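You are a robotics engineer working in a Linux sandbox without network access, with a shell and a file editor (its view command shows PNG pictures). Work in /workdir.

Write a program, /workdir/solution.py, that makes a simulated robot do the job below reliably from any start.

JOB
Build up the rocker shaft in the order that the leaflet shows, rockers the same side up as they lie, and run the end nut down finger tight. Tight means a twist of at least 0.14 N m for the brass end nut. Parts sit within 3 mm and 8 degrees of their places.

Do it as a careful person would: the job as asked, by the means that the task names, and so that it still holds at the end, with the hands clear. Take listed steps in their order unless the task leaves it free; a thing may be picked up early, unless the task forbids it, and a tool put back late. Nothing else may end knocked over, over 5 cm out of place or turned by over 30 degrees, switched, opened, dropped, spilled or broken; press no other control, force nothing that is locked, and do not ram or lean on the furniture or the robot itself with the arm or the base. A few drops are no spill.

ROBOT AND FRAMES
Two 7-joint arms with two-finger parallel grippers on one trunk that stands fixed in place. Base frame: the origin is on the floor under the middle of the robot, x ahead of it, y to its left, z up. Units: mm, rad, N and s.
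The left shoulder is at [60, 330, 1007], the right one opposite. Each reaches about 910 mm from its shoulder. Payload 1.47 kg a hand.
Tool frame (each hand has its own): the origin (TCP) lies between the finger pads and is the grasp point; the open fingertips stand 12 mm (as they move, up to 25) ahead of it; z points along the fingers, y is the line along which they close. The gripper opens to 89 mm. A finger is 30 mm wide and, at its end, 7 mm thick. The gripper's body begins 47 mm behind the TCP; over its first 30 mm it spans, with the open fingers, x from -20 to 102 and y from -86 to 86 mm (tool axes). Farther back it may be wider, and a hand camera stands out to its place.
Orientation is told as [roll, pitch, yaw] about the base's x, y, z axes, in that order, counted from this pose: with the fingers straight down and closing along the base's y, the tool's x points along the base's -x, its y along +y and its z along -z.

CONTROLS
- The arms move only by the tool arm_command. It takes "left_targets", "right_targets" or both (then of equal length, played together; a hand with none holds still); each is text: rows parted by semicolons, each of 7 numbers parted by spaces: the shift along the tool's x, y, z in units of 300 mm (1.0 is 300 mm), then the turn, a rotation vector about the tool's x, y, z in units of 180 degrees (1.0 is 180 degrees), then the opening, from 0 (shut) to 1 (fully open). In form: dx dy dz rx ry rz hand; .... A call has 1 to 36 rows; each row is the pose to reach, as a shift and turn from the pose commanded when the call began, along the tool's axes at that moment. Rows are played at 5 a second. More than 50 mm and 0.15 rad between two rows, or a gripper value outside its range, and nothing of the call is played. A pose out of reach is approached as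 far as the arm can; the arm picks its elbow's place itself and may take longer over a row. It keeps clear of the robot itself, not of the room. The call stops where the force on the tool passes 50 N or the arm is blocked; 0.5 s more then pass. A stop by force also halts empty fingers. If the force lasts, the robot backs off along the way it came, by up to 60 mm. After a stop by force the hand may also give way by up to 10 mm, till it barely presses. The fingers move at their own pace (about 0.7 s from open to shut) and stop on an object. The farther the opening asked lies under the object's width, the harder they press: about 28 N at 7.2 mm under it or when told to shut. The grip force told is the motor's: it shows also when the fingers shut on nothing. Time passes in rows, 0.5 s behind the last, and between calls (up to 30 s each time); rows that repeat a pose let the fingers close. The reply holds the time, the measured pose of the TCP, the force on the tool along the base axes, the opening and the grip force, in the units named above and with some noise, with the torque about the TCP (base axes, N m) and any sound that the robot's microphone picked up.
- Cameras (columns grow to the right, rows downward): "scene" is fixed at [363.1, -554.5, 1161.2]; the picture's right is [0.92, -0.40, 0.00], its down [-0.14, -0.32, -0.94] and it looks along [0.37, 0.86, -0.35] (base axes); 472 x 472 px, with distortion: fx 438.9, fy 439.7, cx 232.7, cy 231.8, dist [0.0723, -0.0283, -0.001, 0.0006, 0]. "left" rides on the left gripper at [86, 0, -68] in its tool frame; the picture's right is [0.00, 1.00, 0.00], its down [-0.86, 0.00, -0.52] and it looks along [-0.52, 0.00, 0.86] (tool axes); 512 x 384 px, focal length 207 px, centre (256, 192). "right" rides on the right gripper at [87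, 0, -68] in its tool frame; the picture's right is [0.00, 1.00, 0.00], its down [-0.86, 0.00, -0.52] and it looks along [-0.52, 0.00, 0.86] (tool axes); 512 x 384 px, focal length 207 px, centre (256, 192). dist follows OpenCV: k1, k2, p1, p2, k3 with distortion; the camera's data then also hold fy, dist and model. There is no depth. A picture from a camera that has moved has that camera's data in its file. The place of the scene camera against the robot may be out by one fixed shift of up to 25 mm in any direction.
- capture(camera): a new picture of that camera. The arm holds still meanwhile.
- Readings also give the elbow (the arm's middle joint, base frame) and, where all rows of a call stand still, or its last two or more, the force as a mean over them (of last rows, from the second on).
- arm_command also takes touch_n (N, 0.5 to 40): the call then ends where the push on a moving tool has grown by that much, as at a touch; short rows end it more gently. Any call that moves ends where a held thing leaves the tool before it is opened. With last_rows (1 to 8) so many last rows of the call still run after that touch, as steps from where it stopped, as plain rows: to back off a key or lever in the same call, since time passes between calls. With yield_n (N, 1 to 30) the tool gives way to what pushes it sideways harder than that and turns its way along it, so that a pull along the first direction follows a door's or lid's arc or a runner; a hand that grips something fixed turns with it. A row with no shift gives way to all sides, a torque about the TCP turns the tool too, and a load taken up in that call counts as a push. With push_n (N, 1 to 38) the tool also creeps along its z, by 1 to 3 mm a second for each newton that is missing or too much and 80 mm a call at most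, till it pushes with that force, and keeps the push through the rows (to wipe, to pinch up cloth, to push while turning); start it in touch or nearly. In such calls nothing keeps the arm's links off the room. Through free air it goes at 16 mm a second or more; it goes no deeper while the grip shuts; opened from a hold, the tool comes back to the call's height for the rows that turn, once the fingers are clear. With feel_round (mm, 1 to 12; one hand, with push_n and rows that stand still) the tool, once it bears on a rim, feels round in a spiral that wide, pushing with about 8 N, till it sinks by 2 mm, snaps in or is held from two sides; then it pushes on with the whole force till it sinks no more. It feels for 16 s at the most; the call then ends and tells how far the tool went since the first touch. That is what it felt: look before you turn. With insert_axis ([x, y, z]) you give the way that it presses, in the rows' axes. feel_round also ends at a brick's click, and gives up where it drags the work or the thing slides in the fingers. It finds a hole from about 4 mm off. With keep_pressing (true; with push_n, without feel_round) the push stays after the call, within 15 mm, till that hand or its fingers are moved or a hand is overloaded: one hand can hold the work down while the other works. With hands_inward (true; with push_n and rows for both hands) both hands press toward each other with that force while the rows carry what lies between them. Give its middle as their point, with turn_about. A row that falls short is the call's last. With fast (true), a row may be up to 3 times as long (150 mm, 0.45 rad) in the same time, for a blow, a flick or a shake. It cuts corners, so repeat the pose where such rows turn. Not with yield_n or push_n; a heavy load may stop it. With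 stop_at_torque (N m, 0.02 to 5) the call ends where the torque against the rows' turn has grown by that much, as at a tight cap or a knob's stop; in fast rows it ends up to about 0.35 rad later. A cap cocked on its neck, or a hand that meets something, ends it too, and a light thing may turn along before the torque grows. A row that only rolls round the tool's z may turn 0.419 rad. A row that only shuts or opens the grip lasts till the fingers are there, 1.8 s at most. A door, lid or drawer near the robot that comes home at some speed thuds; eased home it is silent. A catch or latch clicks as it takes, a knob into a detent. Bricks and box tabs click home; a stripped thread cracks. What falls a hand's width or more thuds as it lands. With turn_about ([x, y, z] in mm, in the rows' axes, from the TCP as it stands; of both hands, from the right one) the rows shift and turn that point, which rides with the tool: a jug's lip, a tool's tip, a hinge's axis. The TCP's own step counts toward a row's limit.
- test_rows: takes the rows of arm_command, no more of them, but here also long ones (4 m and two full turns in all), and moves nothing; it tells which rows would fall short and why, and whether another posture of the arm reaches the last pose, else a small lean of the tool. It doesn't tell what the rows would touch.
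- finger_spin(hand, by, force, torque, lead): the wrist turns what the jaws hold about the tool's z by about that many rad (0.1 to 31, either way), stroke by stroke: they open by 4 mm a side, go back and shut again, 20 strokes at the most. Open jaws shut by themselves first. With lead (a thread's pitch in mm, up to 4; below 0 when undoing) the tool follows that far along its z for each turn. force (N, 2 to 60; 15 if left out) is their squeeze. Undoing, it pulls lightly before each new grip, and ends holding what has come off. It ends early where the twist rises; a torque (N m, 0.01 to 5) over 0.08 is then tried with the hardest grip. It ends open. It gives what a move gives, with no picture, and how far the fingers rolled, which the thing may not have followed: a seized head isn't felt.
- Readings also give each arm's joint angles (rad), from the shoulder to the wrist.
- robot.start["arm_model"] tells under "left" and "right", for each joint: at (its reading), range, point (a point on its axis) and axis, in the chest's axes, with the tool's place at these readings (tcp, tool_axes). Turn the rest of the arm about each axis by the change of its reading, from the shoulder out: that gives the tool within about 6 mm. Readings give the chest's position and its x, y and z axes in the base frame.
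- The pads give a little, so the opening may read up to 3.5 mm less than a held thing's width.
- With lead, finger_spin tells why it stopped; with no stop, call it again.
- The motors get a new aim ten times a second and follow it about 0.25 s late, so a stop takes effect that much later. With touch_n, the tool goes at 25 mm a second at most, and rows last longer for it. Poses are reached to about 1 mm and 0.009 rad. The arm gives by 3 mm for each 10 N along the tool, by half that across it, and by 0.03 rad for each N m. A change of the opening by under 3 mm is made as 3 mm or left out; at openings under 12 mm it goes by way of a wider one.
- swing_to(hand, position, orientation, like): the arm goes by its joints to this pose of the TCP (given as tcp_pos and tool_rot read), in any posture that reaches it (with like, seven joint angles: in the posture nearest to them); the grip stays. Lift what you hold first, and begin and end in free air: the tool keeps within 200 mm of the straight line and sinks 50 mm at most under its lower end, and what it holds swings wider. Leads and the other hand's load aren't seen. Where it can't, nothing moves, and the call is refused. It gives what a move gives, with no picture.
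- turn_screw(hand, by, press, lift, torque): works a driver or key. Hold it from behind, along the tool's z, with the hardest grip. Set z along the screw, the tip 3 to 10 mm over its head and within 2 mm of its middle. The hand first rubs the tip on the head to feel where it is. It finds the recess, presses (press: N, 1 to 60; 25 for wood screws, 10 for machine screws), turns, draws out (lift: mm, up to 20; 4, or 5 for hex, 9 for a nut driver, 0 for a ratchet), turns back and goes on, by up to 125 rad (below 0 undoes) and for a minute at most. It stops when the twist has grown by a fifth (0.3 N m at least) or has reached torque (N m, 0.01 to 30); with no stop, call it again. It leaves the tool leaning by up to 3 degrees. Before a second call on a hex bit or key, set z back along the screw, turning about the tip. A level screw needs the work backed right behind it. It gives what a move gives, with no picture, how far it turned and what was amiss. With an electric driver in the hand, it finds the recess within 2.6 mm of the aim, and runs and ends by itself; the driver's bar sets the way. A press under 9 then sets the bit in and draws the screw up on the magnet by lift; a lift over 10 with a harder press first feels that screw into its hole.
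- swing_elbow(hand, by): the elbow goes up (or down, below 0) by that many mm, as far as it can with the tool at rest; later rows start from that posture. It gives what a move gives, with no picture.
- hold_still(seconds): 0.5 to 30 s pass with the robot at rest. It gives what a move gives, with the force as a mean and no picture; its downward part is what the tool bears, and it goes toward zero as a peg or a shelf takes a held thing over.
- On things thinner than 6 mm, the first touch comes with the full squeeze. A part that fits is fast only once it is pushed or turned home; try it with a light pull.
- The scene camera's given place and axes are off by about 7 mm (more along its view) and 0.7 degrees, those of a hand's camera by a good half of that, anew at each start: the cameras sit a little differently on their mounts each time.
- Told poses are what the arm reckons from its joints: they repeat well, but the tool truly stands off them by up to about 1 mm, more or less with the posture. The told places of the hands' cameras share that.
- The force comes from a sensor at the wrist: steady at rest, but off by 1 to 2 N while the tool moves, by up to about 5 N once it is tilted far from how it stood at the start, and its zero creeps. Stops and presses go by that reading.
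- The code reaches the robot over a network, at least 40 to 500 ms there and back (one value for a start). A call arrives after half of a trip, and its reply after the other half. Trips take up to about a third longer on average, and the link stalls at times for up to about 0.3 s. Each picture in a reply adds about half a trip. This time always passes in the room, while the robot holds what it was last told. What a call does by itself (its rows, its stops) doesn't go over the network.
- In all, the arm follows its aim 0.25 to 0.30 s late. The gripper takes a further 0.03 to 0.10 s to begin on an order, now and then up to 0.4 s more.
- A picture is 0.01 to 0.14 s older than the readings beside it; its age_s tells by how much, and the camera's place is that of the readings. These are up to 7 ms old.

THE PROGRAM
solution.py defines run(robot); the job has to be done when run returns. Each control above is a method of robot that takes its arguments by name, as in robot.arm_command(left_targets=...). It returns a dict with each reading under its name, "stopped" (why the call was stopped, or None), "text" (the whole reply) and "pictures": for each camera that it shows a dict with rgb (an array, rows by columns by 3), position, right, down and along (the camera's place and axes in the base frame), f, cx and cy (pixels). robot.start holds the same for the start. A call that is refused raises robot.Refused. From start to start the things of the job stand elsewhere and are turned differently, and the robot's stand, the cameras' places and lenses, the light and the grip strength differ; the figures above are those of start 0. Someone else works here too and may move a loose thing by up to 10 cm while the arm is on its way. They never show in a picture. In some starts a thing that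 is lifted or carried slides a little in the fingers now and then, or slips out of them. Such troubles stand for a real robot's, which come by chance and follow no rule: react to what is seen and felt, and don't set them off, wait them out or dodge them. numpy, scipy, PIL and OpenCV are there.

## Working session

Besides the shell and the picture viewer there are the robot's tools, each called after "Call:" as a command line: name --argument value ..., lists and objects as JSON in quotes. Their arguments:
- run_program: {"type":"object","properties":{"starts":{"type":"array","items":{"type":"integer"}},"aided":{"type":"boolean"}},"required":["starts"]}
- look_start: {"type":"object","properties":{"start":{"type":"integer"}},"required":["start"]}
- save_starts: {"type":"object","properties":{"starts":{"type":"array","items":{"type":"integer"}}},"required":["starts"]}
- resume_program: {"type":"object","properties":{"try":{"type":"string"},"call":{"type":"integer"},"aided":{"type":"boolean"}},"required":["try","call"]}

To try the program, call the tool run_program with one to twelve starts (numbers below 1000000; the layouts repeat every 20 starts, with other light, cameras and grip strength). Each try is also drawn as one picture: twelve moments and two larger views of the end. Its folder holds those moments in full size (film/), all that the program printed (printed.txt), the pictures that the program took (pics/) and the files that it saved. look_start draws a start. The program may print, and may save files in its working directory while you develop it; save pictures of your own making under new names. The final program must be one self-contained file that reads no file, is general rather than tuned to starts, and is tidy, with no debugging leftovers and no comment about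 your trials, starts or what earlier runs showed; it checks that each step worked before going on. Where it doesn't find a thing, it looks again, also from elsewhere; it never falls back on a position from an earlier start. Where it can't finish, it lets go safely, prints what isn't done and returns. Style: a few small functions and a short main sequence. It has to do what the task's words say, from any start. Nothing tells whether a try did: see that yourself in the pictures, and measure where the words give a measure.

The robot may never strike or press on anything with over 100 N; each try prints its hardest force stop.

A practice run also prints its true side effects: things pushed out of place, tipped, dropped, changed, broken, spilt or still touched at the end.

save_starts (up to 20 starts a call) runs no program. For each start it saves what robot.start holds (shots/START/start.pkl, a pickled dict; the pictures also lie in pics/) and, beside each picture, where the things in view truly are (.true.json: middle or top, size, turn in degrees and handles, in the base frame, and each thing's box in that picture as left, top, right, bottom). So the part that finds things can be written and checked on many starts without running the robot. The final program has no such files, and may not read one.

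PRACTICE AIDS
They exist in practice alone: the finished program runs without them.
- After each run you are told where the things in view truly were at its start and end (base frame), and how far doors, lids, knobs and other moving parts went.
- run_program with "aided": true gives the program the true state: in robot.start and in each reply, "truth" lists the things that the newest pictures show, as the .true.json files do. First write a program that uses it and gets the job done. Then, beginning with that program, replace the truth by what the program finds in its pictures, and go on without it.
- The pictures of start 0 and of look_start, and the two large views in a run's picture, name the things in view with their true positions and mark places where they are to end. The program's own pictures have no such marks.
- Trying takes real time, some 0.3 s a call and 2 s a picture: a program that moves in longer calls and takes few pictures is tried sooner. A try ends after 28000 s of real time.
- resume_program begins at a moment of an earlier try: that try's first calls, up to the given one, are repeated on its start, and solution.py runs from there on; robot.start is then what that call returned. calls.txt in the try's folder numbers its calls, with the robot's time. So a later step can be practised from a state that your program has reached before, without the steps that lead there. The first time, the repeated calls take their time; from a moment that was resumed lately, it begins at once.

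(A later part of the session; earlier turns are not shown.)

```bash
cd /workdir; for r in runs/040_* runs/041_*; do cmp -s solution.py $r/solution.py || echo "differs: $r"; done; echo "slips: $(grep -l slipped runs/04[01]_*/printed.txt | wc -l) missed grasps: $(grep -l 'come between' runs/04[01]_*/printed.txt | wc -l) not down: $(grep -l 'go down' runs/04[01]_*/printed.txt | wc -l) done: $(grep -l 'nut is tight' runs/04[01]_*/printed.txt | wc -l)"; grep -n "truth\|pickle\|REC\|import os" solution.py; tail -14 solution.py
```

```text
slips: 5 missed grasps: 8 not down: 1 done: 20


def run(robot):
    bench = None
    try:
        bench = find_work([Hand(robot, side) for side in ("left", "right")])
        for name in ORDER:
            add_part(bench, name)
        print("The rocker shaft is built up and its nut is tight.")
    except (Trouble, robot.Refused) as trouble:
        left = ORDER[len(bench.fitted):] if bench else ORDER
        print(f"Not done: {trouble}. Still to be fitted: {', '.join(left) or 'nothing'}.")
    if bench:
        withdraw(bench)
```

View /workdir/runs/041_start122/film.png

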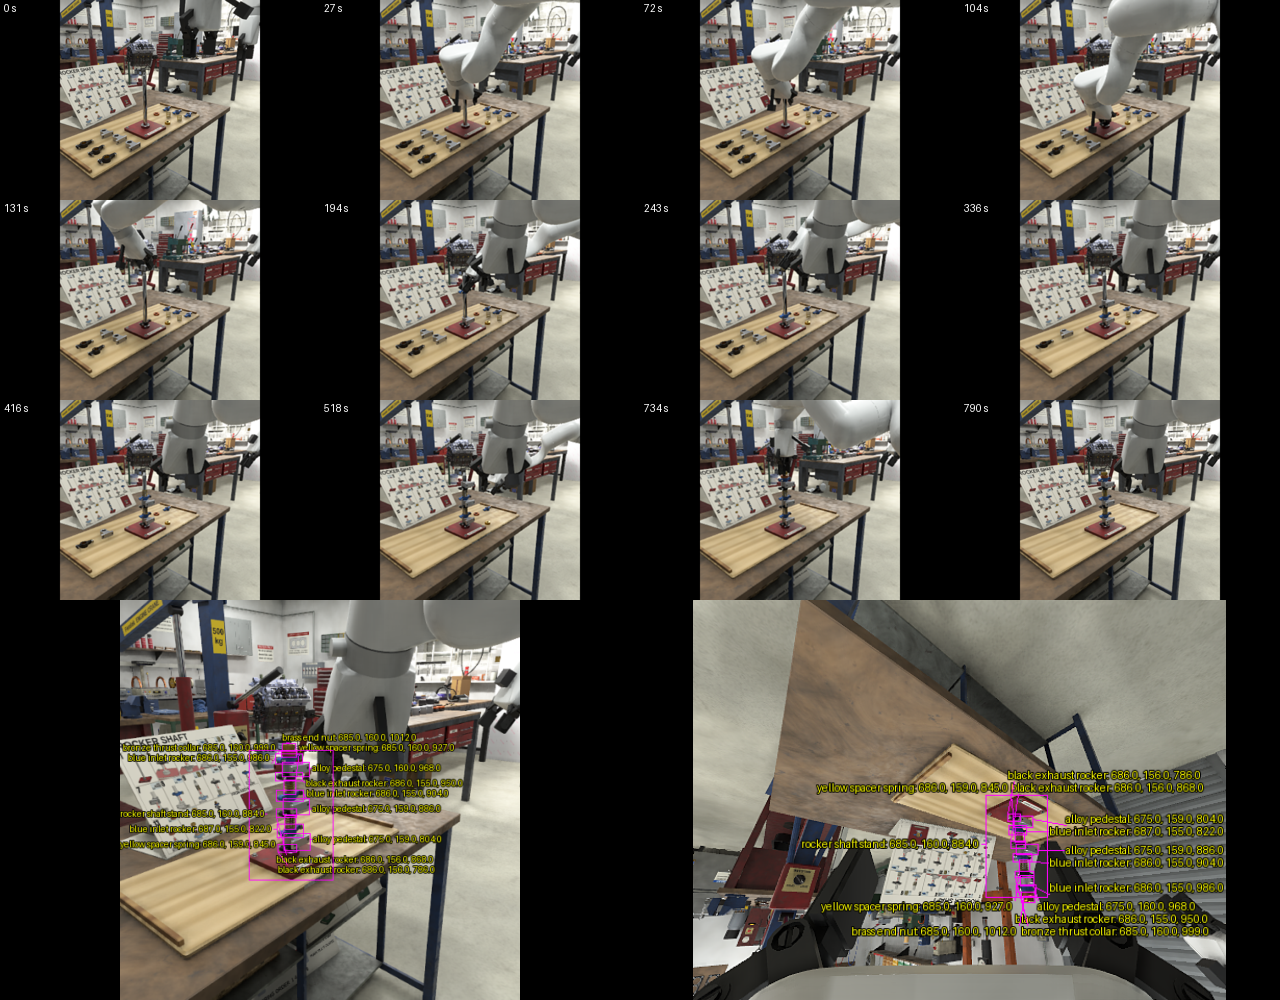

